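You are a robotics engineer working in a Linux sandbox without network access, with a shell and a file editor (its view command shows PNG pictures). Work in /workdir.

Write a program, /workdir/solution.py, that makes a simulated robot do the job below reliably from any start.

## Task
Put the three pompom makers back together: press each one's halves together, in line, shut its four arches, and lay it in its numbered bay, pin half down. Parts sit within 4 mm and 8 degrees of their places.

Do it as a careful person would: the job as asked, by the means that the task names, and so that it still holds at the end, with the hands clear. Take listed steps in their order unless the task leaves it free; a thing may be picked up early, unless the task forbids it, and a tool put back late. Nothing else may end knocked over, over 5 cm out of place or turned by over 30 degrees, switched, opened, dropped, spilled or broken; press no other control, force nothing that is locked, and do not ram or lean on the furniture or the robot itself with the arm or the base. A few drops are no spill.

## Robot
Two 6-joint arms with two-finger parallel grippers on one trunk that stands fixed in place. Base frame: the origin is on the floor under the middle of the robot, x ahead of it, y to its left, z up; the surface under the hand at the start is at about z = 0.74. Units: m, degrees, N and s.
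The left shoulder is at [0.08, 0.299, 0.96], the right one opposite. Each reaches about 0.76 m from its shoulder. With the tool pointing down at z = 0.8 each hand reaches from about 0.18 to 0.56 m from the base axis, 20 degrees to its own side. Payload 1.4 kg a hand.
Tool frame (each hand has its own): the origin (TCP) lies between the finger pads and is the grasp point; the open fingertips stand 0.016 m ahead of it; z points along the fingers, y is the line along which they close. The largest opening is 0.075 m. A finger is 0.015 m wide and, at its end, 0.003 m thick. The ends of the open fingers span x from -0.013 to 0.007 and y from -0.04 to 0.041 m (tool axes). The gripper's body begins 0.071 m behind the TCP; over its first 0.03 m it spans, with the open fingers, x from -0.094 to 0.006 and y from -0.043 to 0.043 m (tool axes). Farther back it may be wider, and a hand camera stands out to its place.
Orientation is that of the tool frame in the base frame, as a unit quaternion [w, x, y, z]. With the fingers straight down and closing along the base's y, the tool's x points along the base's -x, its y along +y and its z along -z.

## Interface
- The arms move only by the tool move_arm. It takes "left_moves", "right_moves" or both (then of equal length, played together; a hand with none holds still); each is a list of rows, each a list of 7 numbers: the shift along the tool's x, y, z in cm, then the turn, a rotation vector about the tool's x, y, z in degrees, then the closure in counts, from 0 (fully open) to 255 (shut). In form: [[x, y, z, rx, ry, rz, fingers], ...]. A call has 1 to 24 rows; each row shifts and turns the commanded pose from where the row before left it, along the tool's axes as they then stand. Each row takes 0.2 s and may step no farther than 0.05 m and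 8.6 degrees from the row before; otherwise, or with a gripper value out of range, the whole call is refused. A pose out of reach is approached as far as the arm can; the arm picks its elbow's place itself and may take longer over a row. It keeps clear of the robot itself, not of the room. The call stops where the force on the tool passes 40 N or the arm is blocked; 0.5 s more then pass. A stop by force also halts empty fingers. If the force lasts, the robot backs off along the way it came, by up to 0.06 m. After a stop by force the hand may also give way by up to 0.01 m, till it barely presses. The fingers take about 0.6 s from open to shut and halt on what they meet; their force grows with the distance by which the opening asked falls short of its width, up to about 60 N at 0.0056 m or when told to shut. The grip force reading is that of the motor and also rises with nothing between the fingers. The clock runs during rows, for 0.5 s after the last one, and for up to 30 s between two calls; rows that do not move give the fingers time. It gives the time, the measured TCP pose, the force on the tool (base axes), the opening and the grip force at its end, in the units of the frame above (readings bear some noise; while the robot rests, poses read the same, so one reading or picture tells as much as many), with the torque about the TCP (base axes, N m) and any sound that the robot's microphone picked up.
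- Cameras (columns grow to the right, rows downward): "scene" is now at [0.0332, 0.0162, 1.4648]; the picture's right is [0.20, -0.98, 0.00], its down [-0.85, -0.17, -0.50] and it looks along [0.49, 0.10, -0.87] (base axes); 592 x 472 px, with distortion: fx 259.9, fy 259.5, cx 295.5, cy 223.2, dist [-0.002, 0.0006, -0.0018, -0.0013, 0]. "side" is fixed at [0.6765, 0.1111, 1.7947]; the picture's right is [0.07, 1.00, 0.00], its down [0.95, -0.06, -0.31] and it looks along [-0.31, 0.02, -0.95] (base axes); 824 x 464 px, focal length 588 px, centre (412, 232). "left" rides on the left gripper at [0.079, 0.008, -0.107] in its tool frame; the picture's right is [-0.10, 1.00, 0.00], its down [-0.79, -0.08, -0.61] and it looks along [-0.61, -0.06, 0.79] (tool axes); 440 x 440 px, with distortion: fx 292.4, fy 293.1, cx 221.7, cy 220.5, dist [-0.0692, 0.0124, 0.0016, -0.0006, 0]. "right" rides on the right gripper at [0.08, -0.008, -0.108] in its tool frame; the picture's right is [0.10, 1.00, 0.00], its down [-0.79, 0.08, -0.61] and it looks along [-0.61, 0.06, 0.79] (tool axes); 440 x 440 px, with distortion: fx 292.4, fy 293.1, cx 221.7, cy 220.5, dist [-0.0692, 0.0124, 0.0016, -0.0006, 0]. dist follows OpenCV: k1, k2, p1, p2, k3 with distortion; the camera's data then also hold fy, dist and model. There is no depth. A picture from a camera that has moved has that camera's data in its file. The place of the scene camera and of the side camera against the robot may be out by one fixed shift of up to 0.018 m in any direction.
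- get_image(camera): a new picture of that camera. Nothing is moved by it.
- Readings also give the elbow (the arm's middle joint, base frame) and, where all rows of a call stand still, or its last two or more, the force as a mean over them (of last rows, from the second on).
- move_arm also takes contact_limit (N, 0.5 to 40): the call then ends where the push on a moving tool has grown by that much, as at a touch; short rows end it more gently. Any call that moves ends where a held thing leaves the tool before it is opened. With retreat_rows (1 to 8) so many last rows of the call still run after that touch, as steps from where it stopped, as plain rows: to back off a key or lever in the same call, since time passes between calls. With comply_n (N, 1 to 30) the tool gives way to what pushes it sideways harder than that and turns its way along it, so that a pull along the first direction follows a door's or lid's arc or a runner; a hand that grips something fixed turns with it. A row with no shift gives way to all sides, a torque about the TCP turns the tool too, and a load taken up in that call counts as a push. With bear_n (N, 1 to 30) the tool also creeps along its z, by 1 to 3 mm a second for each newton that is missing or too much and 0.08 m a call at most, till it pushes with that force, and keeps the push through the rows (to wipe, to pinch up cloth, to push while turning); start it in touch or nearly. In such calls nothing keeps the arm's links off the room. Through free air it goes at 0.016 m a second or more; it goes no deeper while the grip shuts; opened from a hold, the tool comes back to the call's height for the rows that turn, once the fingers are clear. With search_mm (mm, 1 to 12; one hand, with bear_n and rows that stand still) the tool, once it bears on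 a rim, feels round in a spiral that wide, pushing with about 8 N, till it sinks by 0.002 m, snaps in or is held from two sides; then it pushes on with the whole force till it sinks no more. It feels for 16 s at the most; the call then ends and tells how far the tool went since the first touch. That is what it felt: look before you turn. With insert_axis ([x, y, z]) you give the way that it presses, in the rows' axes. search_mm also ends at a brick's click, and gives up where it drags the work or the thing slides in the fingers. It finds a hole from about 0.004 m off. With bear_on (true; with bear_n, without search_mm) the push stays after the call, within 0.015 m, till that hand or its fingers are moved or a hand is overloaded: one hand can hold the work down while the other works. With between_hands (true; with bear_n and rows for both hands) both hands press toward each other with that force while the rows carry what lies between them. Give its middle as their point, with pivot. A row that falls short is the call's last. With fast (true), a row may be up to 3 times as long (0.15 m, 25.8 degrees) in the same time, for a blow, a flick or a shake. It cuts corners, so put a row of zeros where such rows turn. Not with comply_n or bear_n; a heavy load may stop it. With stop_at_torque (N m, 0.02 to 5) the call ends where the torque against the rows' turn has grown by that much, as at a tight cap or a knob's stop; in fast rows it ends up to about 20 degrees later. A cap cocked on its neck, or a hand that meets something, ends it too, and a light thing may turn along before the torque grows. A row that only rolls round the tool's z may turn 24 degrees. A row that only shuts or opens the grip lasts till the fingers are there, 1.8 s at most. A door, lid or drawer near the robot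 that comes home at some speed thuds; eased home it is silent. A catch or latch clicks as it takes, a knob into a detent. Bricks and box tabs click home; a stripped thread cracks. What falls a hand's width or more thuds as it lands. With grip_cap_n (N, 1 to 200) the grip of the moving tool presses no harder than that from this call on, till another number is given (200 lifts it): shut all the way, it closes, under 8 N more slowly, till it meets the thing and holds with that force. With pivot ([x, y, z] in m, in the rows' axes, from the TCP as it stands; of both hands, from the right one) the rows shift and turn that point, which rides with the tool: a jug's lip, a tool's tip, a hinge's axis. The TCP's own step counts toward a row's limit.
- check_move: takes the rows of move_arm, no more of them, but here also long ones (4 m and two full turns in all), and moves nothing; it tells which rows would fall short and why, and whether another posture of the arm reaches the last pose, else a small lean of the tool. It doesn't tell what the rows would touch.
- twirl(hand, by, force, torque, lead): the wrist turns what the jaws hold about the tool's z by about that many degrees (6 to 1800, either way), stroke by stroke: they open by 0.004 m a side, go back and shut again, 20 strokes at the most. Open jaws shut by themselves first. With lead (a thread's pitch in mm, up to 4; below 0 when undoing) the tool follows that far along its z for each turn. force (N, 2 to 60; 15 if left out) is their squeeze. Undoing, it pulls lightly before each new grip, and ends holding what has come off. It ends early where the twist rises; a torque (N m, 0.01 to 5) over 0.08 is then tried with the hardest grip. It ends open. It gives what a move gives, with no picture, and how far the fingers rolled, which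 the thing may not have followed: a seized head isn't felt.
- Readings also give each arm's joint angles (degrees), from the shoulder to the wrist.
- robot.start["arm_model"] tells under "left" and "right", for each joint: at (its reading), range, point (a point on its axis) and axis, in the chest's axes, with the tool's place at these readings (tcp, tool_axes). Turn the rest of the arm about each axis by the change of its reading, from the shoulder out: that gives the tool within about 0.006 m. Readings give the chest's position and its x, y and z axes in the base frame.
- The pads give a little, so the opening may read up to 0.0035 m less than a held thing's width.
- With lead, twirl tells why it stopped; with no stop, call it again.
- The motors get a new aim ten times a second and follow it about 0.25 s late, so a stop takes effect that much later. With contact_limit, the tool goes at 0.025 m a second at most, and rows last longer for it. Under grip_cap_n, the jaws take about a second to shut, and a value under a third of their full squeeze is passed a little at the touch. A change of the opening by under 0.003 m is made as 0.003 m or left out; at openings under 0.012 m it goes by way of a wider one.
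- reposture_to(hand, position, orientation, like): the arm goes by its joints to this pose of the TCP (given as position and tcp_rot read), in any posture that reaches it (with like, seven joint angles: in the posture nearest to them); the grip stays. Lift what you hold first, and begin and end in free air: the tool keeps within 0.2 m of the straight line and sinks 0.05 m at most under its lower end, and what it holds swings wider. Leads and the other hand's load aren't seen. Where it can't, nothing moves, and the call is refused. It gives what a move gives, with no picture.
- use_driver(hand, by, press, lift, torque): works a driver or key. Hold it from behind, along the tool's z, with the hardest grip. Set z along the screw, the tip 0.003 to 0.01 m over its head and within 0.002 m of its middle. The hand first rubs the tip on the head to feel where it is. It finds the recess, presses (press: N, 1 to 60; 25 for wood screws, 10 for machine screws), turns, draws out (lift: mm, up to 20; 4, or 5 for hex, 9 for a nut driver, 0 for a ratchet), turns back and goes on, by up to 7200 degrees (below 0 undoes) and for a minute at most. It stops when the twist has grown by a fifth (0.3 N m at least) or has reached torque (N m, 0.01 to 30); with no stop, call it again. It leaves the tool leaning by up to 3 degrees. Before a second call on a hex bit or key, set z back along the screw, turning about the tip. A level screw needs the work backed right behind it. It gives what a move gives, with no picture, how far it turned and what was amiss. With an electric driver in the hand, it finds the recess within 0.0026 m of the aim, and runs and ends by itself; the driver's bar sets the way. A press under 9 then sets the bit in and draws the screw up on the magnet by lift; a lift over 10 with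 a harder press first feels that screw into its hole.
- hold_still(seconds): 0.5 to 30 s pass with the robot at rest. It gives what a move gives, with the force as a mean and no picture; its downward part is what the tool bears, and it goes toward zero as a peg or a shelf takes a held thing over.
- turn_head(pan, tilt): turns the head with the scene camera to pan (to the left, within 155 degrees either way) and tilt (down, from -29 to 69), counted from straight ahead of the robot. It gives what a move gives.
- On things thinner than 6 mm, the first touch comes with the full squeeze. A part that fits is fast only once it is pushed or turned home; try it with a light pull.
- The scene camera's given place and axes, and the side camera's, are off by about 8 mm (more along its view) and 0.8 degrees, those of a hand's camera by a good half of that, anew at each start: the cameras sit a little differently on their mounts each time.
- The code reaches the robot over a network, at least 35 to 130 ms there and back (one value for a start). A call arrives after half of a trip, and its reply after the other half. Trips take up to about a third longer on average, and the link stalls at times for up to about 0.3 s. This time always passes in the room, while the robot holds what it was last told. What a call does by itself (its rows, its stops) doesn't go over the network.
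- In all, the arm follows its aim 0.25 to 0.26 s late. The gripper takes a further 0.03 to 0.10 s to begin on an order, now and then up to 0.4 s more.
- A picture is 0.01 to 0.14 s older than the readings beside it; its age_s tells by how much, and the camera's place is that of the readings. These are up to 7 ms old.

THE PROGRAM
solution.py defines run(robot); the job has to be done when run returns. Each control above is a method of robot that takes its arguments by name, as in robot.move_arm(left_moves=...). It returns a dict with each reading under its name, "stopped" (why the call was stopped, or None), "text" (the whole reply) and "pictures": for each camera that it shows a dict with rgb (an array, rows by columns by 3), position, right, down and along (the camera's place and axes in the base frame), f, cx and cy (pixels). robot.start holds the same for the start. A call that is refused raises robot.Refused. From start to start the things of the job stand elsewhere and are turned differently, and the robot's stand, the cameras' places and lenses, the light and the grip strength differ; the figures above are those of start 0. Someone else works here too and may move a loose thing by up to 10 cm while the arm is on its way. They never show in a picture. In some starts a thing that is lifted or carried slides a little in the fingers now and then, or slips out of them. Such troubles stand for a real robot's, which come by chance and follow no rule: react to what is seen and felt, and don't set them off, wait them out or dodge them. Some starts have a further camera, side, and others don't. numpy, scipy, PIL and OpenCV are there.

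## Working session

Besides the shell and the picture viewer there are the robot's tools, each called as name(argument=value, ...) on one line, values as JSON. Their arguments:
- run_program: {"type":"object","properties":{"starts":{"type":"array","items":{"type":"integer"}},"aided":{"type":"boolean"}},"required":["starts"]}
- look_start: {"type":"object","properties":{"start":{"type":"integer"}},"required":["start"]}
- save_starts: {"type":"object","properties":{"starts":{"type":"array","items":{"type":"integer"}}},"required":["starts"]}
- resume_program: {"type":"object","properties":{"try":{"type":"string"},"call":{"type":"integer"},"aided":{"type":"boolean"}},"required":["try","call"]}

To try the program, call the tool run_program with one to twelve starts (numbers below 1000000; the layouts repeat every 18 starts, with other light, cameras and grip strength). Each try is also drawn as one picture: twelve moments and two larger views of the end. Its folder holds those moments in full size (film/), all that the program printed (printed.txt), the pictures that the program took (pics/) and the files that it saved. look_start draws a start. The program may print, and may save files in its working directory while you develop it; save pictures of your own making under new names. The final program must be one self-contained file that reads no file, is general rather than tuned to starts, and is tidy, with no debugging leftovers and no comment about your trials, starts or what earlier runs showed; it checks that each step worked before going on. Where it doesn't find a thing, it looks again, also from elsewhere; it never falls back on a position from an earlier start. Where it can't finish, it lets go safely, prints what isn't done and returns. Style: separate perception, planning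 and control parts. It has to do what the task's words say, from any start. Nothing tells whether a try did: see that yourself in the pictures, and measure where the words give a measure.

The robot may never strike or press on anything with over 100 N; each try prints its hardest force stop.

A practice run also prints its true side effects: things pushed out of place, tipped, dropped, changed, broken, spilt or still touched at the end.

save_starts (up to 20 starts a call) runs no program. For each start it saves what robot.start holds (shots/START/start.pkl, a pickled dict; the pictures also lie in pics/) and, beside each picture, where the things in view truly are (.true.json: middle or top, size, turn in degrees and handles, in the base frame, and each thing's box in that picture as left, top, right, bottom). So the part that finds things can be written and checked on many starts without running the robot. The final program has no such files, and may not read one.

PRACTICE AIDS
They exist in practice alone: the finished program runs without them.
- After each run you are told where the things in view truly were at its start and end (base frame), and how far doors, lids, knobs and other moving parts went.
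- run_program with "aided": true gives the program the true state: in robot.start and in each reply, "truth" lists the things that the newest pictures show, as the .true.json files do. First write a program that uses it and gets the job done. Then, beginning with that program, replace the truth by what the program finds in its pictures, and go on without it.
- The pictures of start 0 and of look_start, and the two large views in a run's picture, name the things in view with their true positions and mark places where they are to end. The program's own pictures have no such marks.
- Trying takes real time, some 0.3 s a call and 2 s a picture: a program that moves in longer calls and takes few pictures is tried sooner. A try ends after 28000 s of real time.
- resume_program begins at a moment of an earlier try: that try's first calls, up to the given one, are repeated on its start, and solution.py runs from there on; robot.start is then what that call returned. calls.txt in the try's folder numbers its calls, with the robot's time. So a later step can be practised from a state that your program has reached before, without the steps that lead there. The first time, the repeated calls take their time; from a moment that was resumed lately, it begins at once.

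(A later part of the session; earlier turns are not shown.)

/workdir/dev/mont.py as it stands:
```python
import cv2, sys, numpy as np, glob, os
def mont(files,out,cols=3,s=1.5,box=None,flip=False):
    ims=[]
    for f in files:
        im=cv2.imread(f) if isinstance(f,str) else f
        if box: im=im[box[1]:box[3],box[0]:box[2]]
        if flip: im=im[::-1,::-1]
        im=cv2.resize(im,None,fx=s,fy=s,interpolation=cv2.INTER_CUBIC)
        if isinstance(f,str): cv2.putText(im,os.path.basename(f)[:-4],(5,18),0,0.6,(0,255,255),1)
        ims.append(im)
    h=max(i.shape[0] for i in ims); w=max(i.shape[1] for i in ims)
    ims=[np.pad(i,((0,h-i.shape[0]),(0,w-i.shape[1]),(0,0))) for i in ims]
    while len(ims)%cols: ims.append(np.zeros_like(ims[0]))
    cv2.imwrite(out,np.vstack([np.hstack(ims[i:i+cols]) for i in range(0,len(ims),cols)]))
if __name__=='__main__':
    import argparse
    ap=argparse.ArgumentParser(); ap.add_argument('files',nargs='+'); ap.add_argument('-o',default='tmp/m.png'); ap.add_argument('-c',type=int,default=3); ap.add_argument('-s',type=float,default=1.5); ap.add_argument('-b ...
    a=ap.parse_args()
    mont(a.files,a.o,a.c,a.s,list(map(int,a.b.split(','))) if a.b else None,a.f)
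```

run_program(starts=[0,3,101,104], aided=true)

```text
start 0: the program ran to its end; ended at 2331 s after 995 calls; force stops 1, the hardest at 40 N; side effects: none; picture: runs/023_start0/film.png
truly, at the start (base frame, m): pin half middle [0.386, 0.203, 0.762], turned 8.0 degrees; pin half middle [0.441, 0.498, 0.762], turned -133.0 degrees; pin half middle [0.45, 0.344, 0.762], turned -1.0 degrees; socket half middle [0.346, -0.232, 0.757], turned 98.0 degrees; socket half middle [0.332, 0.008, 0.757], turned -83.0 degrees; socket half middle [0.477, -0.17, 0.757], turned -42.0 degrees; teal first upper arch middle [0.341, -0.057, 0.754], turned to 168.0 degrees (shut 0.0, open 180.0); teal second upper arch middle [0.322, 0.073, 0.754], turned to 170.0 degrees (shut 0.0, open 180.0); white first upper arch middle [0.339, -0.177, 0.754], turned to 166.0 degrees (shut 0.0, open 180.0); blue second upper arch middle [0.419, -0.121, 0.754], turned to 169.0 degrees (shut 0.0, open 180.0); work board middle [0.436, 0.07, 0.744], turned -90.0 degrees; white second lower arch middle [0.331, 0.196, 0.76], turned to 168.0 degrees (shut 0.0, open 180.0); blue second lower arch middle [0.374, 0.343, 0.761], turned to 170.0 degrees (shut 0.0, open 180.0); white first lower arch middle [0.44, 0.212, 0.76], turned to 172.0 degrees (shut 0.0, open 180.0); teal first lower arch middle [0.397, 0.449, 0.76], turned to 170.0 degrees (shut 0.0, open 180.0); maker holder middle [0.53, 0.067, 0.759], turned -90.0 degrees
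truly, at the end (base frame, m): pin half middle [0.504, -0.069, 0.762], turned -52.0 degrees; pin half middle [0.54, 0.078, 0.77], turned 179.0 degrees; pin half middle [0.538, 0.005, 0.77], turned 1.0 degrees; socket half middle [0.504, -0.069, 0.774], turned 128.0 degrees; socket half middle [0.54, 0.078, 0.782], turned -1.0 degrees; socket half middle [0.538, 0.005, 0.782], turned 1.0 degrees; pompom kit box middle [0.344, -0.709, 0.758], turned 3.0 degrees
truly, parts that move: teal first upper arch turns from 0 (shut) to 180 (open) degrees: 168 at the start, -0 to 168.1 on the way, 0 at the end; teal second upper arch turns from 0 (shut) to 180 (open) degrees: 170 at the start, -0 to 173.5 on the way, 0 at the end; white first upper arch turns from 0 (shut) to 180 (open) degrees: 166 at the start, -0 to 168.1 on the way, 0 at the end; blue second upper arch turns from 0 (shut) to 180 (open) degrees: 169 at the start, 0 to 169.5 on the way, -0 at the end; white second lower arch turns from 0 (shut) to 180 (open) degrees: 168 at the start, -0 to 168 on the way, 0 at the end; blue second lower arch turns from 0 (shut) to 180 (open) degrees: 170 at the start, -0 to 170 on the way, -0 at the end; white first lower arch turns from 0 (shut) to 180 (open) degrees: 172 at the start, -0 to 172 on the way, 0 at the end; teal first lower arch turns from 0 (shut) to 180 (open) degrees: 170 at the start, 0 to 170 on the way, 0 at the end
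#140 Looking again, because the 38 mm maker is not where it was.
#159 Looking again, because not all parts were found.
#176 Looking again, because not all parts were found.
  !! call 270 stopped: stopped in row 6 (left hand): the force on the tool passed its limit at 40 N (the readings are from after the stop); the commanded pose is now the measured one
#270 Looking again, because the left hand was stopped: stopped in row 6 (left hand): the force on the tool passed its limit at 40 N (the readings are from after the stop); the commanded pose is now the measured one.
#294 Looking again, because the 48 mm maker is not where it was.
#318 Looking again, because the 48 mm maker is not where it was.
#511 Looking again, because not all parts were found.
#528 Looking again, because not all parts were found.
#545 Looking again, because not all parts were found.
#596 Looking again, because the 38 mm maker is not where it was.
#620 Looking again, because the 38 mm maker is not where it was.
#712 Looking again, because the left hand was stopped: out of reach.
#817 Looking again, because the 48 mm maker does not go home on the holder.
#886 Looking again, because not all parts were found.
#903 Looking again, because not all parts were found.
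#920 Looking again, because not all parts were found.
#937 Looking again, because not all parts were found.
#954 Looking again, because not all parts were found.
#971 Looking again, because not all parts were found.
#989 Looking again, because not all parts were found.
#995 The 38 mm maker is NOT done.
#995 The 48 mm maker lies shut in its bay.
#995 The 58 mm maker lies shut in its bay.
995 calls, 2370 s real, clock 2331

start 3: the program ran to its end; ended at 2041 s after 933 calls; force stops 0; side effects: pom half on the floor; picture: runs/023_start3/film.png
truly, at the start (base frame, m): pin half middle [0.436, 0.08, 0.762], turned 83.0 degrees; pin half middle [0.601, 0.445, 0.762], turned -135.0 degrees; pin half middle [0.48, 0.328, 0.762], turned -38.0 degrees; socket half middle [0.544, -0.364, 0.757], turned -174.0 degrees; socket half middle [0.452, -0.087, 0.757], turned 157.0 degrees; socket half middle [0.508, -0.257, 0.757], turned 149.0 degrees; white first upper arch middle [0.489, -0.369, 0.754], turned to 166.0 degrees (shut 0.0, open 180.0); blue first upper arch middle [0.442, -0.22, 0.754], turned to 170.0 degrees (shut 0.0, open 180.0); blue second lower arch middle [0.418, 0.372, 0.761], turned to 170.0 degrees (shut 0.0, open 180.0); blue second upper arch middle [0.574, -0.294, 0.754], turned to 169.0 degrees (shut 0.0, open 180.0); white second upper arch middle [0.599, -0.357, 0.754], turned to 171.0 degrees (shut 0.0, open 180.0); pompom kit box middle [0.444, -0.709, 0.758], turned 3.0 degrees; teal first lower arch middle [0.556, 0.398, 0.76], turned to 170.0 degrees (shut 0.0, open 180.0); teal first upper arch middle [0.392, -0.062, 0.754], turned to 168.0 degrees (shut 0.0, open 180.0); teal second upper arch middle [0.513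, -0.111, 0.754], turned to 170.0 degrees (shut 0.0, open 180.0); blue first lower arch middle [0.541, 0.283, 0.761], turned to 168.0 degrees (shut 0.0, open 180.0)
truly, at the end (base frame, m): pin half middle [0.439, -0.027, 0.762], turned 110.0 degrees; pin half middle [0.641, 0.074, 0.77], turned -179.0 degrees; pin half middle [0.638, 0.001, 0.77], turned -3.0 degrees; socket half middle [0.226, -0.232, 0.008], turned 151.0 degrees; socket half middle [0.641, 0.074, 0.782], turned -179.0 degrees; socket half middle [0.638, 0.001, 0.782], turned 178.0 degrees; pompom kit box middle [0.444, -0.709, 0.758], turned 3.0 degrees
truly, parts that move: white first upper arch turns from 0 (shut) to 180 (open) degrees: 166 at the start, 127.9 to 166 on the way, 128 at the end; blue first upper arch turns from 0 (shut) to 180 (open) degrees: 170 at the start, 0 to 171.5 on the way, -0 at the end; blue second lower arch turns from 0 (shut) to 180 (open) degrees: 170 at the start, -0 to 170 on the way, -0 at the end; blue second upper arch turns from 0 (shut) to 180 (open) degrees: 169 at the start, -0 to 169.1 on the way, 0 at the end; white second upper arch turns from 0 (shut) to 180 (open) degrees: 171 at the start, 171 to 174.6 on the way, 174.4 at the end; teal first lower arch turns from 0 (shut) to 180 (open) degrees: 170 at the start, -0 to 170 on the way, 0 at the end; teal first upper arch turns from 0 (shut) to 180 (open) degrees: 168 at the start, -0 to 172.3 on the way, 0 at the end; teal second upper arch turns from 0 (shut) to 180 (open) degrees: 170 at the start, -0 to 170 on the way, -0 at the end
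#46 Looking again, because the 38 mm socket half is not where it was.
#66 Looking again, because the 38 mm socket half is not where it was.
#397 Looking again, because the 58 mm maker does not go home on the holder.
#479 Looking again, because the 58 mm maker is not over the holder.
#573 Looking again, because the 38 mm socket half is not where it was.
#593 Looking again, because the 38 mm socket half is not where it was.
#655 Looking again, because the 38 mm socket half is not where it was.
#675 Looking again, because the 38 mm socket half is not where it was.
#709 Looking again, because the 58 mm maker is not over the holder.
#788 Looking again, because the 38 mm socket half is not where it was.
#808 Looking again, because the 38 mm socket half is not where it was.
#827 Looking again, because the 38 mm socket half is not where it was.
#857 Looking again, because the grip on the 38 mm socket half failed.
#874 Looking again, because not all parts were found.
#892 Looking again, because not all parts were found.
#910 Looking again, because not all parts were found.
#927 Looking again, because not all parts were found.
#933 The 38 mm maker is NOT done.
#933 The 48 mm maker lies shut in its bay.
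#933 The 58 mm maker lies shut in its bay.
933 calls, 2225 s real, clock 2041

start 101: the program ran to its end; ended at 1136 s after 587 calls; force stops 0; side effects: none; picture: runs/023_start101/film.png
truly, at the start (base frame, m): pin half middle [0.396, -0.05, 0.762], turned -7.0 degrees; pin half middle [0.434, 0.219, 0.762], turned -149.0 degrees; pin half middle [0.471, 0.132, 0.762], turned 6.0 degrees; socket half middle [0.486, -0.561, 0.757], turned -102.0 degrees; socket half middle [0.447, -0.244, 0.757], turned 130.0 degrees; socket half middle [0.422, -0.463, 0.757], turned -84.0 degrees; teal first upper arch middle [0.405, -0.194, 0.754], turned to 168.0 degrees (shut 0.0, open 180.0); white second lower arch middle [0.341, -0.043, 0.76], turned to 168.0 degrees (shut 0.0, open 180.0); teal second upper arch middle [0.49, -0.293, 0.754], turned to 170.0 degrees (shut 0.0, open 180.0); blue second upper arch middle [0.412, -0.388, 0.754], turned to 169.0 degrees (shut 0.0, open 180.0); work board middle [0.486, -0.13, 0.744], turned -90.0 degrees; white first lower arch middle [0.451, -0.054, 0.76], turned to 172.0 degrees (shut 0.0, open 180.0); teal first lower arch middle [0.379, 0.184, 0.76], turned to 170.0 degrees (shut 0.0, open 180.0); maker holder middle [0.58, -0.133, 0.759], turned -90.0 degrees; teal second lower arch middle [0.489, 0.254, 0.76], turned to 169.0 degrees (shut 0.0, open 180.0); white second upper arch middle [0.496, -0.507, 0.754], turned to 171.0 degrees (shut 0.0, open 180.0)
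truly, at the end (base frame, m): pin half middle [0.592, -0.057, 0.77], turned 3.0 degrees; pin half middle [0.588, -0.121, 0.77], turned 179.0 degrees; pin half middle [0.59, -0.196, 0.77], turned 0.0 degrees; socket half middle [0.592, -0.057, 0.782], turned 1.0 degrees; socket half middle [0.588, -0.121, 0.782], turned 180.0 degrees; socket half middle [0.59, -0.196, 0.782], turned 0.0 degrees
truly, parts that move: teal first upper arch turns from 0 (shut) to 180 (open) degrees: 168 at the start, 0 to 171 on the way, 0 at the end; white second lower arch turns from 0 (shut) to 180 (open) degrees: 168 at the start, -0 to 168 on the way, 0 at the end; teal second upper arch turns from 0 (shut) to 180 (open) degrees: 170 at the start, -0 to 170.1 on the way, 0 at the end; blue second upper arch turns from 0 (shut) to 180 (open) degrees: 169 at the start, 0 to 171.8 on the way, 0 at the end; white first lower arch turns from 0 (shut) to 180 (open) degrees: 172 at the start, -0 to 172 on the way, 0 at the end; teal first lower arch turns from 0 (shut) to 180 (open) degrees: 170 at the start, -0 to 170 on the way, 0 at the end; teal second lower arch turns from 0 (shut) to 180 (open) degrees: 169 at the start, -0 to 169 on the way, 0 at the end; white second upper arch turns from 0 (shut) to 180 (open) degrees: 171 at the start, -0 to 180 on the way, 0 at the end
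#46 Looking again, because the 38 mm socket half is not where it was.
#81 Looking again, because the 38 mm pin half is not where it was.
#587 The 38 mm maker lies shut in its bay.
#587 The 48 mm maker lies shut in its bay.
#587 The 58 mm maker lies shut in its bay.
587 calls, 1117 s real, clock 1136

start 104: the program ran to its end; ended at 1668 s after 734 calls; force stops 1, the hardest at 40 N; side effects: none; picture: runs/023_start104/film.png
truly, at the start (base frame, m): pin half middle [0.452, 0.174, 0.762], turned -129.0 degrees; pin half middle [0.581, 0.377, 0.762], turned 11.0 degrees; pin half middle [0.521, 0.282, 0.762], turned 6.0 degrees; socket half middle [0.533, -0.423, 0.757], turned 93.0 degrees; socket half middle [0.571, -0.153, 0.757], turned -172.0 degrees; socket half middle [0.582, -0.245, 0.757], turned -169.0 degrees; white first upper arch middle [0.532, -0.368, 0.759], turned to 166.0 degrees (shut 0.0, open 180.0); white second upper arch middle [0.538, -0.477, 0.749], turned to 171.0 degrees (shut 0.0, open 180.0); blue first upper arch middle [0.508, -0.263, 0.754], turned to 170.0 degrees (shut 0.0, open 180.0); blue second lower arch middle [0.446, 0.271, 0.761], turned to 170.0 degrees (shut 0.0, open 180.0); teal second lower arch middle [0.517, 0.363, 0.76], turned to 169.0 degrees (shut 0.0, open 180.0); teal first upper arch middle [0.506, -0.163, 0.754], turned to 168.0 degrees (shut 0.0, open 180.0); white second lower arch middle [0.487, 0.217, 0.76], turned to 168.0 degrees (shut 0.0, open 180.0); pompom kit box middle [0.444, -0.759, 0.758], turned 3.0 degrees; white first lower arch middle [0.418, 0.13, 0.76], turned to 172.0 degrees (shut 0.0, open 180.0)
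truly, at the end (base frame, m): pin half middle [0.489, -0.039, 0.762], turned -62.0 degrees; pin half middle [0.641, 0.028, 0.77], turned 2.0 degrees; pin half middle [0.475, 0.095, 0.762], turned -62.0 degrees; socket half middle [0.489, -0.039, 0.774], turned 119.0 degrees; socket half middle [0.641, 0.028, 0.782], turned -179.0 degrees; socket half middle [0.475, 0.095, 0.774], turned -63.0 degrees; blue second upper arch middle [0.439, 0.161, 0.77], turned to 168.5 degrees (shut 0.0, open 180.0); blue second lower arch middle [0.437, 0.16, 0.761], turned to 169.8 degrees (shut 0.0, open 180.0); pompom kit box middle [0.444, -0.759, 0.758], turned 3.0 degrees
truly, parts that move: white first upper arch turns from 0 (shut) to 180 (open) degrees: 166 at the start, -0 to 166.9 on the way, 0 at the end; white second upper arch turns from 0 (shut) to 180 (open) degrees: 171 at the start, -0 to 171.4 on the way, 0 at the end; blue first upper arch turns from 0 (shut) to 180 (open) degrees: 170 at the start, 169.9 to 173.4 on the way, 173.4 at the end; blue second lower arch turns from 0 (shut) to 180 (open) degrees: 170 at the start, 169.8 to 170 on the way, 169.8 at the end; teal second lower arch turns from 0 (shut) to 180 (open) degrees: 169 at the start, -0 to 169 on the way, -0 at the end; teal first upper arch turns from 0 (shut) to 180 (open) degrees: 168 at the start, -0 to 168.2 on the way, -0 at the end; white second lower arch turns from 0 (shut) to 180 (open) degrees: 168 at the start, -0 to 168 on the way, 0 at the end; white first lower arch turns from 0 (shut) to 180 (open) degrees: 172 at the start, 0 to 172 on the way, 0 at the end
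#115 Looking again, because the 38 mm maker is not where it was.
#170 Looking again, because the 38 mm maker is not where it was.
#224 Looking again, because the 38 mm maker is not where it was.
#250 Looking again, because the 38 mm maker is not where it was.
#307 Looking again, because a place is out of reach.
#381 Looking again, because the right hand's move was refused: row 1 steps farther than a row can; nothing moved.
#382 While letting go: the right hand's move was refused: row 1 steps farther than a row can; nothing moved.
#382 While letting go: the right hand's move was refused: row 1 steps farther than a row can; nothing moved.
  !! call 383 stopped: stopped in row 1 (right hand): the force on the tool passed its limit at 40 N (the readings are from after the stop); the commanded pose is now the measured one
#383 While letting go: the right hand was stopped: stopped in row 1 (right hand): the force on the tool passed its limit at 40 N (the readings are from after the stop); the commanded pose is now the measured one.
#560 Looking again, because not all parts were found.
#578 Looking again, because not all parts were found.
#596 Looking again, because not all parts were found.
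  !! call 631 stopped: stopped in row 1 (left hand): the arm was blocked (hand on something outside); the commanded pose is now the measured one
#631 Looking again, because the left hand was stopped: stopped in row 1 (left hand): the arm was blocked (hand on something outside); the commanded pose is now the measured one.
  !! call 666 stopped: stopped in row 1 (left hand): the arm was blocked (hand on something outside); the commanded pose is now the measured one
#666 Looking again, because the left hand was stopped: stopped in row 1 (left hand): the arm was blocked (hand on something outside); the commanded pose is now the measured one.
#689 Looking again, because the 58 mm pin half is not where it was.
#707 Looking again, because no way was found to carry the 38 mm maker.
#725 Looking again, because no way was found to carry the 38 mm maker.
#731 The 38 mm maker is NOT done.
#731 The 48 mm maker lies shut in its bay.
#731 The 58 mm maker is NOT done.
731 calls, 1648 s real, clock 1668
```

```bash
cd /workdir/runs; for r in 023_start0 023_start3 023_start101 023_start104; do echo == $r; grep "FAILED" $r/log.txt | grep -E "locate|load|over" | cut -c1-330; done
```

```text
== 023_start0
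#140 t=265  locate r m38 FAILED (1.6s) 0.60[1.3 2.0 -0.9 | -0.6 -1.5 3.6] ; 0.81[1.0 1.6 -0.2 | -0.2 -0.5 4.0] -> (373.8,43.3,17.2 yaw -70.3 tilt 0.0) [0. 0. 0. 0.] -- err [ 1.44 -4.36  1.22] -4 tt0
#294 t=633  locate l m48 FAILED (2.4s) 0.54[-6.3 9.9 13.4 | 1.5 2.8 -2.7] ; 0.47[-4.8 8.2 9.0 | -0.1 2.0 -3.0] ; 0.47[-3.9 6.9 6.4 | -1.1 1.9 -3.2] -> (332.7,-232.6,16.0 yaw -68.3 tilt 0.8) [169. 170. 168. 170.] -- err [ 2.01 -1.22  0.05] -0 tt0
#318 t=717  locate l m48 FAILED (2.4s) 0.49[-4.9 8.0 8.6 | -0.2 2.9 -3.5] ; 0.53[-1.3 3.9 -2.2 | -4.9 1.8 -4.0] ; 0.53[-1.2 3.7 -2.5 | -5.0 1.7 -4.0] -> (332.9,-232.4,16.2 yaw -68.3 tilt 1.2) [169. 170. 168. 170.] -- err [ 2.24 -1.12  0.21] -0 tt0
#596 t=1314  locate r m38 FAILED (1.0s) 0.79[-0.7 -2.1 3.2 | 0.8 3.1 -0.9] -> (387.8,-56.4,14.4 yaw -54.4 tilt 3.8) [ 4. -3.  4. -1.] -- err [ 1.15  0.65 -1.58] 2 tt0
#620 t=1392  locate r m38 FAILED (1.0s) 0.82[-0.8 1.0 1.1 | 1.0 1.7 0.2] -> (385.5,-57.9,16.6 yaw -55.0 tilt 2.0) [-0. -2.  0. -1.] -- err [-1.15 -0.89  0.56] 1 tt0
== 023_start3
#46 t=103  locate r s38 FAILED (2.4s) 0.57[-2.2 -3.6 13.9 | -0.9 2.4 0.8] ; 0.37[-15.3 -12.2 46.9 | -8.5 -10.0 1.2] ; 0.37[-15.3 -12.3 46.1 | -9.6 -10.2 1.0] -> (543.5,-365.4,1.6 yaw 0.7 tilt 2.8) [176. 166.] -- err [-0.51 -1.39  1.57] -5 tt0
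#66 t=164  locate r s38 FAILED (2.1s) 0.40[7.3 -2.2 -12.1 | -7.1 -10.4 -3.9] ; 0.38[4.8 -4.2 1.1 | -5.9 -3.1 0.7] ; 0.38[5.1 -4.0 -0.7 | -5.9 -3.7 0.3] -> (536.8,-369.2,-1.7 yaw 5.4 tilt 1.2) [172. 159.] -- err [-7.22 -5.16 -1.75] -1 tt0
#479 t=953  over FAILED (5.5s) 0.38[-1.8 0.6 -0.2 | 2.4 -0.1 0.7] 0.82[0.2 -0.2 -0.0 | 0.9 1.0 0.3] [0.38, 0.82] rel False true bay [-3.  0.  6.] 2 tt2
#573 t=1149  locate r s38 FAILED (2.5s) 0.43[-14.7 -4.7 28.0 | 7.4 -6.4 -1.0] ; 0.34[-27.4 -10.4 58.7 | -10.5 -3.6 -0.8] ; 0.33[-27.7 -11.0 60.6 | -11.4 -4.0 -1.1] -> (545.7,-367.9,-1.8 yaw 5.8 tilt 0.4) [172. 137.] -- err [ 1.68 -3.93 -1.84] -0 tt0
#593 t=1202  locate r s38 FAILED (2.4s) 0.34[-11.3 -4.8 19.7 | 7.3 -8.6 -1.3] ; 0.37[-30.6 -11.7 59.5 | -11.2 -4.6 -2.3] ; 0.36[-31.4 -12.3 62.5 | -11.3 -4.5 -3.2] -> (548.3,-369.6,-4.1 yaw 6.3 tilt 0.0) [172. 137.] -- err [ 4.31 -5.58 -4.13] 0 tt0
#655 t=1339  locate r s38 FAILED (2.4s) 0.33[-13.8 -5.4 20.7 | 7.1 -8.0 -0.4] ; 0.34[-29.9 -11.9 57.7 | -11.2 -5.5 -2.4] ; 0.31[-30.3 -12.6 60.6 | -10.6 -4.4 -2.2] -> (547.5,-369.2,-3.8 yaw 6.4 tilt 0.2) [171. 136.] -- err [ 3.48 -5.21 -3.75] 0 tt0
#675 t=1394  locate r s38 FAILED (2.5s) 0.34[-15.4 -6.1 26.1 | 5.1 -6.3 -0.5] ; 0.33[-28.6 -11.6 57.7 | -10.1 -5.6 -2.6] ; 0.32[-28.8 -11.9 59.4 | -9.0 -4.9 -2.7] -> (546.0,-369.0,-3.0 yaw 6.3 tilt 0.3) [172. 137.] -- err [ 1.96 -5.01 -2.99] 0 tt0
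#709 t=1475  over FAILED (4.0s) 0.17[-6.4 -3.7 -5.1 | 0.9 0.0 -0.4] 0.79[0.1 0.0 0.0 | -0.1 0.0 0.0] [0.18, 0.79] rel False true bay [ 7.  4. 42.] -2 tt1
#788 t=1647  locate r s38 FAILED (4.4s) 0.45[-8.8 -7.0 19.1 | -13.3 -2.5 -3.4] ; 0.31[-28.7 -9.2 58.2 | -11.5 -7.4 -1.7] ; 0.29[-32.5 -7.5 67.8 | -4.3 -5.8 -2.0] -> (547.1,-367.1,-3.5 yaw 6.5 tilt 3.4) [172. 161.] -- err [ 3.08 -3.12 -3.47] 0 tt0
#808 t=1697  locate r s38 FAILED (2.4s) 0.55[-4.4 -9.2 16.2 | -12.1 -1.4 -2.9] ; 0.31[-24.4 -10.5 53.6 | -6.0 -7.9 -1.7] ; 0.32[-27.4 -9.9 61.5 | -1.9 -7.1 -3.3] -> (544.5,-363.6,-2.1 yaw 6.3 tilt 1.9) [172. 158.] -- err [ 0.55  0.43 -2.05] 0 tt0
#827 t=1748  locate r s38 FAILED (2.4s) 0.53[-5.8 -15.2 19.6 | -5.6 3.4 -0.5] ; 0.36[-23.5 -22.8 55.8 | 1.8 -4.7 -1.2] ; 0.35[-24.7 -23.5 59.4 | 0.7 -3.1 -1.2] -> (545.7,-360.2,-0.4 yaw 6.2 tilt 0.3) [172. 156.] -- err [ 1.66  3.81 -0.45] 0 tt0
== 023_start101
#46 t=92  locate r s38 FAILED (2.2s) 0.51[-1.1 15.6 -14.4 | 0.7 6.7 2.4] ; 0.36[-16.4 11.9 3.6 | 1.9 1.6 0.9] ; 0.43[-17.9 14.1 1.9 | 9.6 5.6 -10.1] -> (481.5,-566.0,-0.8 yaw 77.6 tilt 0.1) [170. 168.] -- err [-35.45 -33.67  -0.8 ] -2 tt0
#81 t=172  locate r p38 FAILED (4.1s) 0.57[2.1 2.4 -4.3 | 6.5 -3.6 -2.6] 0.79[-0.2 -0.1 0.2 | -0.3 0.3 -0.3] ; 0.52[1.6 2.2 -1.9 | 3.1 -6.8 -2.2] 0.79[-0.2 -0.1 0.2 | -0.4 0.3 -0.3] ; 0.54[1.4 2.5 -2.0 | 3.2 -7.8 -2.6] 0.79[-0.2 -0.1 0.2 | -0.4 0.3 -0.3] -> (402.5,-29.9,15.8 yaw 124.6 tilt 0.2) [168. 172.] -- err [ 3.49 -3.59 -0
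== 023_start104
#115 t=226  locate r m38 FAILED (1.0s) 0.78[-0.8 1.6 0.4 | -0.5 -0.7 -0.2] -> (459.7,-24.0,17.2 yaw -71.2 tilt 0.0) [0. 0. 0. 0.] -- err [-6.99 -0.7   1.19] 2 tt0
#170 t=349  locate r m38 FAILED (1.0s) 0.81[-1.8 0.3 0.0 | 0.1 -0.1 0.5] -> (457.9,-18.2,16.6 yaw -70.8 tilt 0.0) [0. 0. 0. 0.] -- err [-5.11  2.15  0.64] 1 tt0
#224 t=472  locate r m38 FAILED (1.1s) 0.78[0.1 -1.5 0.3 | 0.1 -0.1 0.6] -> (454.4,-14.8,16.5 yaw -70.0 tilt 0.0) [0. 0. 0. 0.] -- err [-7.31  4.18  0.47] 1 tt0
#250 t=542  locate r m38 FAILED (0.9s) 0.78[-0.5 1.2 1.5 | 0.9 1.3 0.6] -> (452.9,-14.5,15.4 yaw -69.8 tilt 1.4) [-0. -1.  0. -0.] -- err [-8.8   4.51 -0.61] 1 tt0
#689 t=1529  locate l p58 FAILED (1.6s) 0.81[-0.2 -1.4 -11.6 | -3.2 4.5 0.4] 0.87[0.5 0.1 0.7 | -0.2 -0.1 -0.1] -> (463.1,100.6,15.6 yaw 117.9 tilt 0.3) [171. 171.] -- err [-12.21   5.61  -0.43] -0 tt0
```

```bash
cd /workdir/runs; python ../dev/mont.py -o /workdir/tmp/m.jpg -c 4 -s 0.5 023_start0/o140.jpg 023_start0/o294.jpg 023_start0/o596.jpg 023_start3/o046.jpg 023_start3/o066.jpg 023_start3/o573.jpg 023_start3/o479.jpg 023_start3/o709.jpg 023_start101/o046.jpg 023_start101/o081.jpg 023_start104/o115.jpg 023_start104/o689.jpg
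```

```text
(no output)
```

View /workdir/tmp/m.jpg

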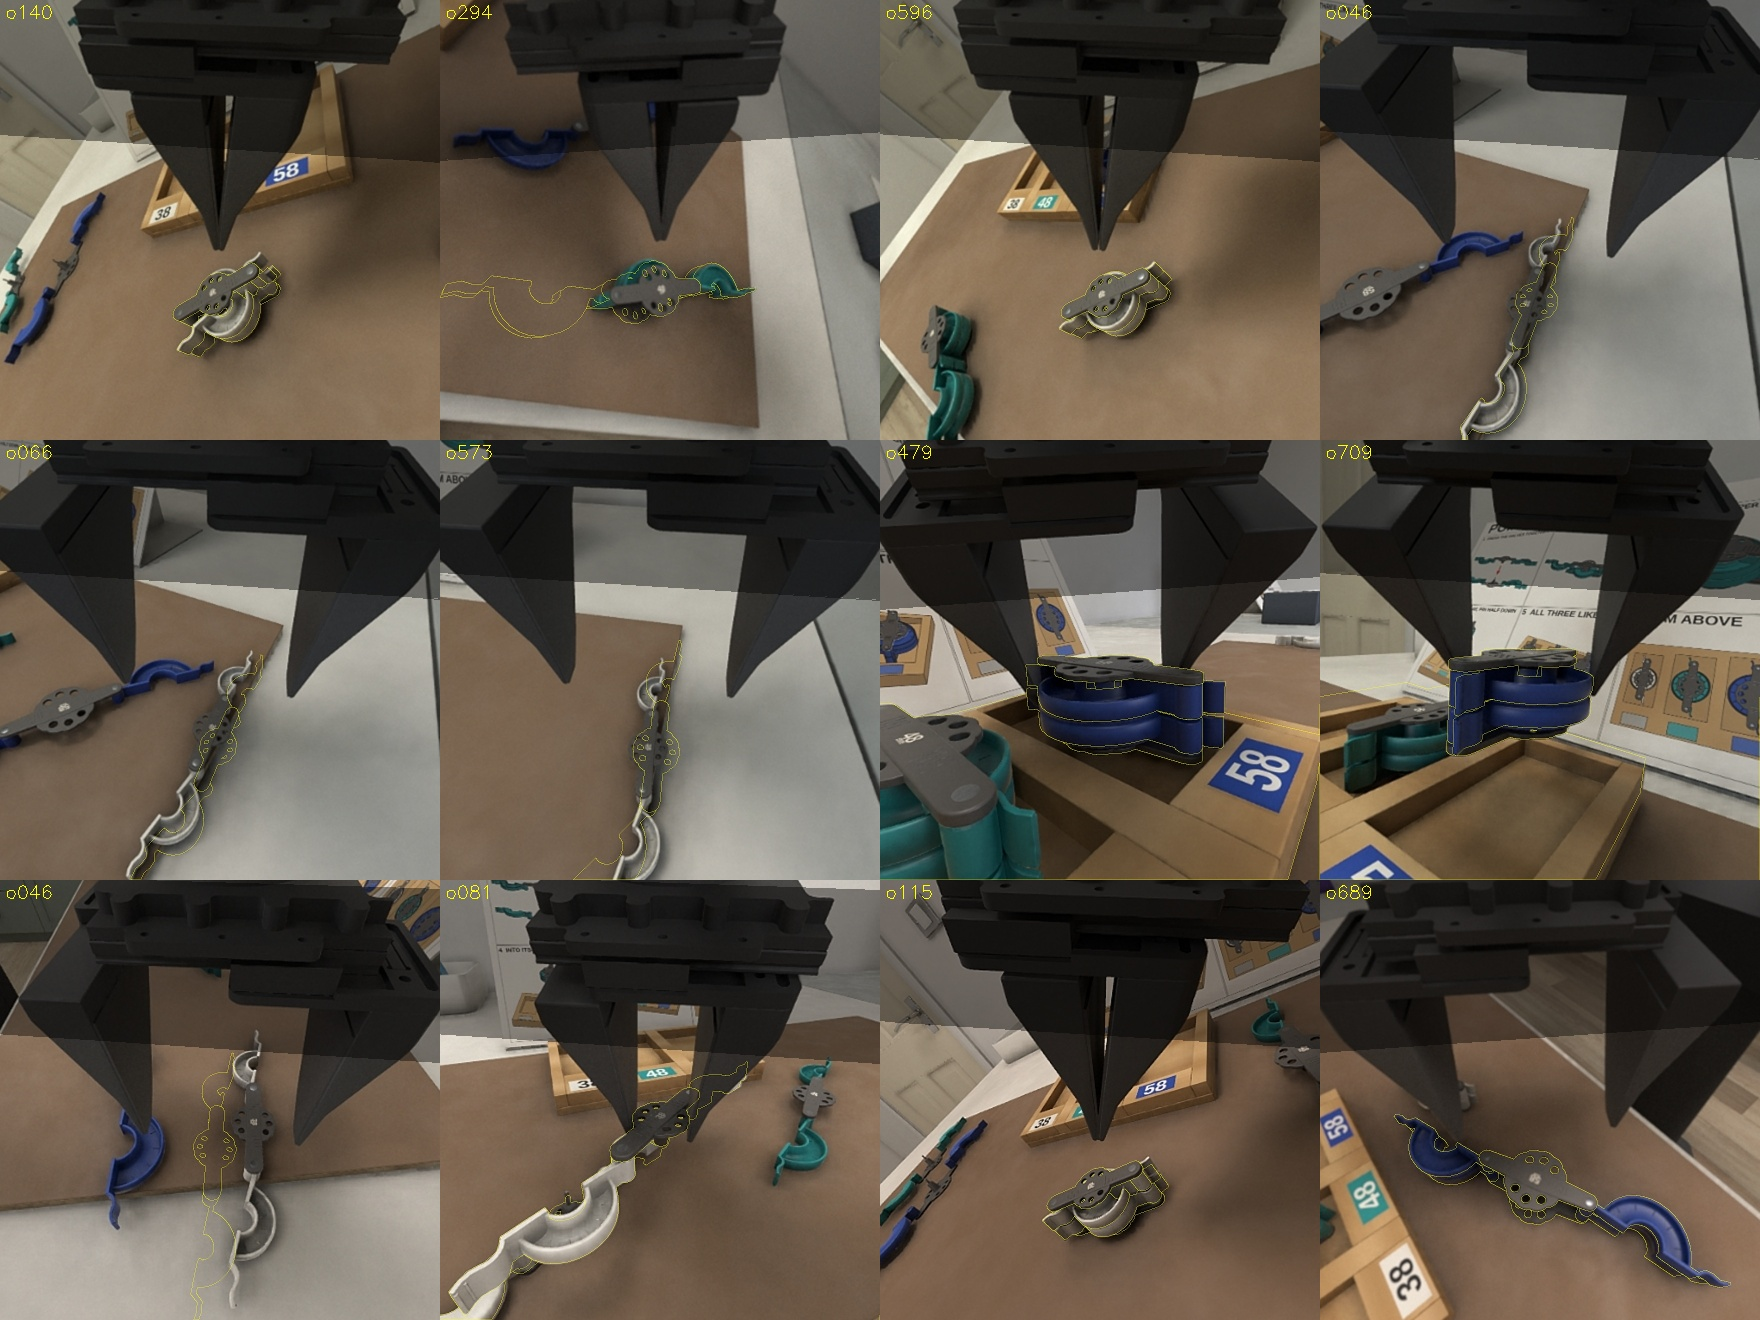

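```bash
cd /workdir/runs; cat > /workdir/dev/lg.sh <<'EOF'
#!/bin/bash
# lg.sh run from to [width]
awk -v a=$2 -v b=$3 '{n=substr($1,2)+0} n>=a && n<=b' /workdir/runs/$1/log.txt | grep -v -E "holder True|BENCH" | sed -E 's/ t=[0-9]+//; s/\([0-9.]+s\) //; s/ ; [^>]*->/ ; .. ->/' | cut -c1-${4:-210}
EOF
chmod +x /workdir/dev/lg.sh; /workdir/dev/lg.sh 023_start0 193 271; echo; /workdir/dev/lg.sh 023_start0 690 817 | grep -v "^#[0-9]*     "
```

```text
#193 SURVEY 21 fits [0.93, 0.93, 0.94, 0.93, 0.53, 0.52, 0.56, 0.52, 0.5, 0.57, 0.64, 0.56, 0.78, 0.72, 0.88, 0.49, 0.51, 0.47, 0.52, 0.54, 0.52]
#193     H (530.7,67.1,0.6 yaw 0.1 tilt 0.1) [] lm16 chi 0.4/1.1 err [0.73 0.14 0.57] 0 tt0
#193     p58 (448.1,344.5,16.4 yaw -0.5 tilt 0.3) [168. 170.] lm4 chi 0.5/0.7 err [-1.88  0.53  0.41] 1 tt0
#193     s58 (480.9,-173.0,-3.0 yaw 138.4 tilt 1.6) [169. 169.] lm4 chi 1.6/0.5 err [ 3.9  -3.03 -2.98] 0 tt0
#193     p48 (438.7,498.4,15.1 yaw 47.5 tilt 0.5) [168. 169.] lm4 chi 0.6/0.2 err [-2.26  0.43 -0.91] 0 tt0
#193     s48 (437.9,-261.2,-2.1 yaw 119.7 tilt 0.4) [170. 169.] lm4 chi 0.7/0.5 err [ 3.87 -2.53 -2.13] -0 tt0
#193     p38 (381.2,47.6,20.0 yaw 107.9 tilt 3.5) [ 1. 16.] lm3 chi 0.6/0.6 err [ 8.85 -0.09  3.99] -6 tt0
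#193 ROUTE p48 left cost 1.6 pitch 28 head -0 True (438.7,498.4,15.1 yaw 47.5 tilt 0.5) -> (336.0,-232.0,16.0 yaw -70.0 tilt 0.0)
#196  locate l p48 0.87[0.8 2.1 1.4 | 0.0 -0.0 -0.2] -> (438.3,499.6,15.8 yaw 47.4 tilt 0.3) [169. 170.] lm5 chi 0.6/0.5 err [-2.67  1.58 -0.16] 0 tt0
#198  locate l p48 0.85[-0.2 0.5 -0.2 | -0.2 -0.2 -0.0] -> (437.8,499.9,15.8 yaw 47.4 tilt 0.5) [169. 170.] lm6 chi 1.0/0.5 err [-3.19  1.9  -0.22] 0 tt0
#202  shut l gap 7.9
#204  load l p48 0.81[1.1 -0.6 0.3 | -1.1 -1.5 0.1] gap 7.9 err [-2.66  1.41  1.79] 1 tt2
#207  load l p48 0.78[-0.1 0.2 0.1 | 0.0 0.1 -0.0] gap 7.9 err [ 2.99 -3.76  1.51] 1 tt2
#214  locate l p48 0.86[-0.5 -0.4 1.2 | 0.4 1.1 0.4] -> (337.5,-235.8,16.4 yaw -69.7 tilt 0.4) [169. 170.] lm1 chi 0.9/0.0 err [ 4.86 -2.8   0.37] 0 tt0
#214 ROUTE s48 right cost 0.2 pitch 0 head 180 True (437.9,-261.2,-2.1 yaw 119.7 tilt 0.4) -> (337.5,-235.8,16.4 yaw 110.3 tilt 0.0)
#218  locate r s48 0.85[-5.8 2.5 1.2 | -0.8 1.1 0.5] -> (433.6,-258.6,-0.1 yaw 120.1 tilt 1.3) [170. 168.] lm5 chi 1.7/1.1 err [-0.43  0.1  -0.12] 0 tt0
#220  locate r s48 0.85[0.6 0.2 0.1 | 0.5 -0.5 0.1] -> (434.6,-258.4,0.0 yaw 120.2 tilt 0.6) [170. 168.] lm6 chi 0.9/0.5 err [0.57 0.23 0.04] 0 tt0
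#226  shut r gap 34.2
#228  load r s48 0.79[0.2 -1.8 -0.0 | 0.0 -0.2 -0.2] gap 34.2 err [ 0.14 -1.43  0.25] -0 tt0
#230  locate r p48 0.94[-3.6 2.5 -0.2 | -0.4 -0.9 -0.5] 0.79[-0.0 0.0 -0.1 | 0.2 0.1 -0.1] -> (333.8,-233.1,16.1 yaw 109.8 tilt 0.5) [170. 169.] lm1 chi 0.9/0.0 err [ 1.12 -0.14  0.07] -0 tt0
#232  over 0.82[-0.2 0.8 -0.5 | -0.0 0.0 0.2] 0.77[0.0 -0.0 0.1 | -0.2 -0.0 0.1] [0.81, 0.77] rel [-0.8 -1.1 13.7 | -0.1 0.1 0.2] true [-0.67 -1.   14.    0.  ]
#235  over 0.80[-0.2 0.1 -0.2 | -0.2 -0.0 0.1] 0.79[0.0 0.1 -0.0 | 0.2 -0.1 0.1] [0.8, 0.79] rel [0.7 0.4 12.7 | 0.8 -0.4 -0.1] true [ 0.67  1.   13.    0.  ]
#241  over 0.81[-0.1 -0.1 0.1 | -0.2 -0.1 0.0] 0.78[0.0 0.0 -0.0 | 0.1 -0.1 0.1] [0.8, 0.78] rel [-0.4 -0.6 12.4 | 0.3 -0.1 0.0] true [-0.33  0.   13.    0.  ]
#242  lowered (331.3,-232.7,17.0 yaw 110.1 tilt 0.2) (333.2,-232.3,16.1 yaw 110.1 tilt 0.0) [-1.4, -0.8, 5.6] ''
#243    heard  snap
#243  bear r 24 [1.1, -1.4, 22.0] (330.9,-234.8,15.0 yaw 109.9 tilt 0.4) ' snap'
#246  lies False 0.18[0.5 -4.7 -4.2 | 0.3 0.4 1.4] [ 0. -0.  1.  0.]
#247  load r m48 0.79[0.1 -0.0 0.0 | -0.1 -0.4 0.1] gap 34.2 err [ 0.82 -1.08  1.27] 0 tt1
#255  locate r m48 0.85[-0.4 0.5 0.8 | -0.2 -0.3 -0.1] -> (333.6,-232.3,16.7 yaw 110.0 tilt 0.2) [171. 169. 170. 168.] lm1 chi 0.6/0.0 err [ 0.56 -0.32  0.67] -0 tt0
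#255 JOINED 48 [-0.  0.  1.  0.]
#256  shut r gap 0.4
#258  locate r m48 0.84[-1.3 -0.3 0.6 | 0.2 0.4 -0.0] -> (332.3,-232.9,16.8 yaw -70.0 tilt 0.2) [169. 169. 168. 170.] lm1 chi 0.8/0.0 err [-0.69 -0.93  0.84] 0 tt0
#259  shut l gap 0.7
#262  locate l m48 0.84[3.2 -1.5 0.0 | -0.3 0.3 -0.2] -> (334.3,-233.8,16.4 yaw -70.2 tilt 0.5) [169. 169. 168. 170.] lm2 chi 0.8/0.5 err [ 1.3  -1.83  0.39] -0 tt0
#266  bear r 10 [-1.7, 0.9, 9.5] (338.4,-246.2,45.0 yaw -175.3 tilt 34.6) ''
#270 SHUT 48 FAILED [0.0, 169.0, 168.1, 0.0]
#270 !!! Looking again, because the left hand was stopped: stopped in row 6 (left hand): the force on the tool passed its limit at 40 N (the readings are from after the stop); the commanded pose is now the meas

#695  locate r m48 0.87[-3.1 3.5 0.8 | 0.3 -0.2 1.3] -> (409.2,-112.1,16.6 yaw -73.9 tilt 0.3) [-1. -0. -0. -0.] lm1 chi 0.8/0.0 err [-1.09 -1.1   0.62] 0 tt0
#695 SHUT 48 [0.0, 0.0, 0.0, 0.0]
#695 ROUTE m48 left cost 2.5 pitch 20 head 45 True (409.2,-112.1,16.6 yaw -73.9 tilt 0.3) -> (538.1,77.9,23.3 yaw 0.2 tilt 0.0)
#700  locate l m48 0.82[1.8 1.3 -0.6 | 0.0 -0.9 0.3] -> (410.4,-111.0,16.1 yaw -73.6 tilt 1.1) [-0.  0. -0.  2.] lm2 chi 1.2/0.5 err [ 0.11 -0.04  0.06] 0 tt0
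#702  locate l m48 0.82[2.0 3.1 -0.4 | 0.1 1.1 0.3] -> (411.9,-108.3,15.7 yaw -73.3 tilt 0.3) [-1. -1.  0. -0.] lm3 chi 0.5/1.9 err [ 1.53  2.68 -0.27] 1 tt0
#711  shut l gap 33.5
#712 SEATED 48 FAILED [-126.2 -186.3 -7.6 | 0.2 0.2 -73.5] bay [-130.33 -201.     -7.  ] -70 tt0 [0.0, -0.0, -0.0, 58.6] [0. 0. 1. 0.]
#712 !!! Looking again, because the left hand was stopped: out of reach.
#732 SURVEY 26 fits [0.92, 0.88, 0.5, 0.49, 0.41, 0.52, 0.65, 0.54, 0.51, 0.37, 0.51, 0.5, 0.42, 0.55, 0.66, 0.64, 0.66, 0.38, 0.53, 0.48, 0.52, 0.58, 0.51, 0.48, 0.51, 0.51]
#732 ROUTE m48 left cost 2.4 pitch 28 head -45 True (406.2,-116.4,17.1 yaw -71.4 tilt 0.3) -> (535.0,77.7,24.7 yaw 0.5 tilt 0.0)
#736  locate l m48 0.80[-1.6 -5.5 -1.7 | -0.5 2.1 -1.3] -> (405.5,-121.5,15.2 yaw -72.8 tilt 1.7) [-1.  0. -1. -7.] lm5 chi 1.7/3.6 err [-1.15 -2.17 -0.8 ] 0 tt0
#738  locate l m48 0.74[0.9 0.0 0.1 | 0.1 -0.3 -0.0] ; .. -> (407.1,-121.3,15.4 yaw -72.9 tilt 1.3) [-1.  0. -1. -7.] lm6 chi 1.2/1.8 err [ 0.4  -1.96 -0.63] 0 tt0
#747  shut l gap 47.9
#752  shut l gap 47.5
#754  load l m48 0.75[0.4 2.5 0.6 | -0.6 1.6 0.1] gap 47.5 err [ 1.99 -1.44 -0.56] 0 tt1
#756  locate l H 0.56[3.9 -0.5 -5.4 | -1.3 1.8 -0.6] 0.73[-0.1 0.4 -0.1 | -1.7 -0.2 0.0] ; .. -> (530.3,67.0,-3.5 yaw -0.2 tilt 2.5) [] lm34 chi 2.1/0.4 err [ 0.25 -0.03 -3.49] -0 tt0
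#759  over 0.49[-1.6 0.1 1.3 | 0.6 -1.1 0.3] 0.64[-0.2 0.0 0.3 | 0.5 -0.0 -0.0] [0.49, 0.37] rel [2.8 -1.6 22.9 | 0.3 -0.5 -0.2] true bay [ 2.   -0.67 20.  ] 0 tt3
#765  over 0.53[0.5 -0.1 3.3 | -0.3 -0.2 -0.1] 0.64[-0.2 -0.0 0.2 | 0.2 0.0 -0.2] [0.51, 0.32] rel [-1.0 -0.2 16.5 | 0.2 -0.1 -0.4] true bay [-1.  1. 13.] 0 tt3
#768  over 0.53[0.8 1.5 4.7 | -0.3 -0.1 0.3] 0.58[-0.2 0.0 0.3 | -0.1 -0.1 -0.1] [0.52, 0.21] rel [-2.2 -0.1 12.2 | 0.0 0.2 -0.5] true bay [-2.  1.  8.] 0 tt3
#774  over 0.54[-0.2 -0.6 4.0 | -0.3 -0.3 -0.1] 0.66[-0.2 -0.1 0.3 | 0.4 0.0 -0.2] [0.53, 0.32] rel [1.5 -1.3 19.7 | 0.6 -0.0 -0.6] true bay [ 2. -0. 16.] 0 tt3
#780  over 0.53[1.0 0.9 4.3 | -0.3 -0.4 0.1] 0.62[-0.2 0.1 0.3 | 0.1 -0.1 -0.2] [0.52, 0.28] rel [-1.9 -0.4 16.9 | 0.3 0.2 -0.6] true bay [-2.    0.67 12.  ] 0 tt3
#786  over 0.53[-0.6 -0.1 4.2 | -0.3 -0.3 -0.0] 0.66[-0.2 -0.1 0.2 | 0.2 0.1 -0.2] [0.53, 0.29] rel [1.6 0.1 18.1 | 0.6 -0.3 -0.4] true bay [ 2.  1. 14.] 0 tt3
#789  over 0.52[0.3 0.3 4.8 | -0.3 -0.3 0.1] 0.65[-0.3 0.1 0.4 | 0.1 -0.3 -0.3] [0.51, 0.27] rel [0.2 0.7 17.5 | 0.7 -0.3 -0.5] true bay [ 0.  2. 12.] 0 tt3
#792  over 0.52[-0.3 -0.6 4.5 | -0.2 -0.3 -0.1] 0.69[-0.3 0.2 0.5 | 0.5 -0.5 -0.5] [0.51, 0.36] rel [-0.2 1.1 19.4 | 1.1 -0.7 -0.7] true bay [ 0.  2. 15.] 0 tt3
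#797  over 0.52[-1.1 -1.3 3.6 | -0.2 -0.2 -0.1] 0.68[-0.4 0.2 0.5 | 0.6 -0.5 -0.4] [0.51, 0.29] rel [1.3 0.8 16.9 | 0.9 -1.2 -0.6] true bay [ 2.  2. 13.] 0 tt3
#803  over 0.52[0.5 0.2 4.0 | -0.2 -0.3 0.0] 0.68[-0.4 0.2 0.5 | 0.4 -0.4 -0.4] [0.52, 0.34] rel [1.0 -0.1 17.0 | 0.5 -1.2 -0.7] true bay [ 1.  1. 13.] 0 tt2
#806  over 0.53[0.2 0.1 4.6 | -0.2 -0.3 0.0] 0.70[-0.4 0.2 0.5 | 0.5 -0.7 -0.4] [0.53, 0.33] rel [1.2 -0.0 17.9 | 0.8 -1.5 -0.6] true bay [ 2.  1. 13.] 0 tt2
#809  over 0.53[0.0 0.1 4.2 | -0.3 -0.2 -0.0] 0.70[-0.4 0.2 0.5 | -0.1 -1.5 -0.2] [0.52, 0.33] rel [-0.4 0.4 15.9 | 0.2 -2.1 -0.5] true bay [ 0.  1. 11.] 0 tt3
#812  over 0.54[0.6 1.3 4.6 | -0.4 -0.3 0.2] 0.71[-0.4 0.3 0.5 | -0.0 -1.5 -0.3] [0.54, 0.42] rel [-0.9 -0.2 19.6 | 0.0 -1.9 -0.7] true bay [ 0.    0.33 15.  ] 0 tt2
#815  over 0.55[0.1 -0.2 4.3 | -0.4 -0.4 -0.0] 0.71[-0.4 0.3 0.6 | -0.1 -1.6 -0.2] [0.55, 0.42] rel [-0.6 -0.4 24.1 | -0.2 -2.3 -0.5] true bay [ 0. -0. 19.] 0 tt3
#817  lowered FAILED (538.6,77.0,45.5 yaw -0.1 tilt 0.7) (530.6,68.7,-3.5 yaw 0.4 tilt 0.0) [1.8, -0.2, -2.6] ''
#817 SEATED 48 FAILED None bay [ 0. -0. 21.] 0 tt2 [-0.0, -0.0, -0.0, 58.9] [-1.  0.  1.  0.]
#817 !!! Looking again, because the 48 mm maker does not go home on the holder.
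```

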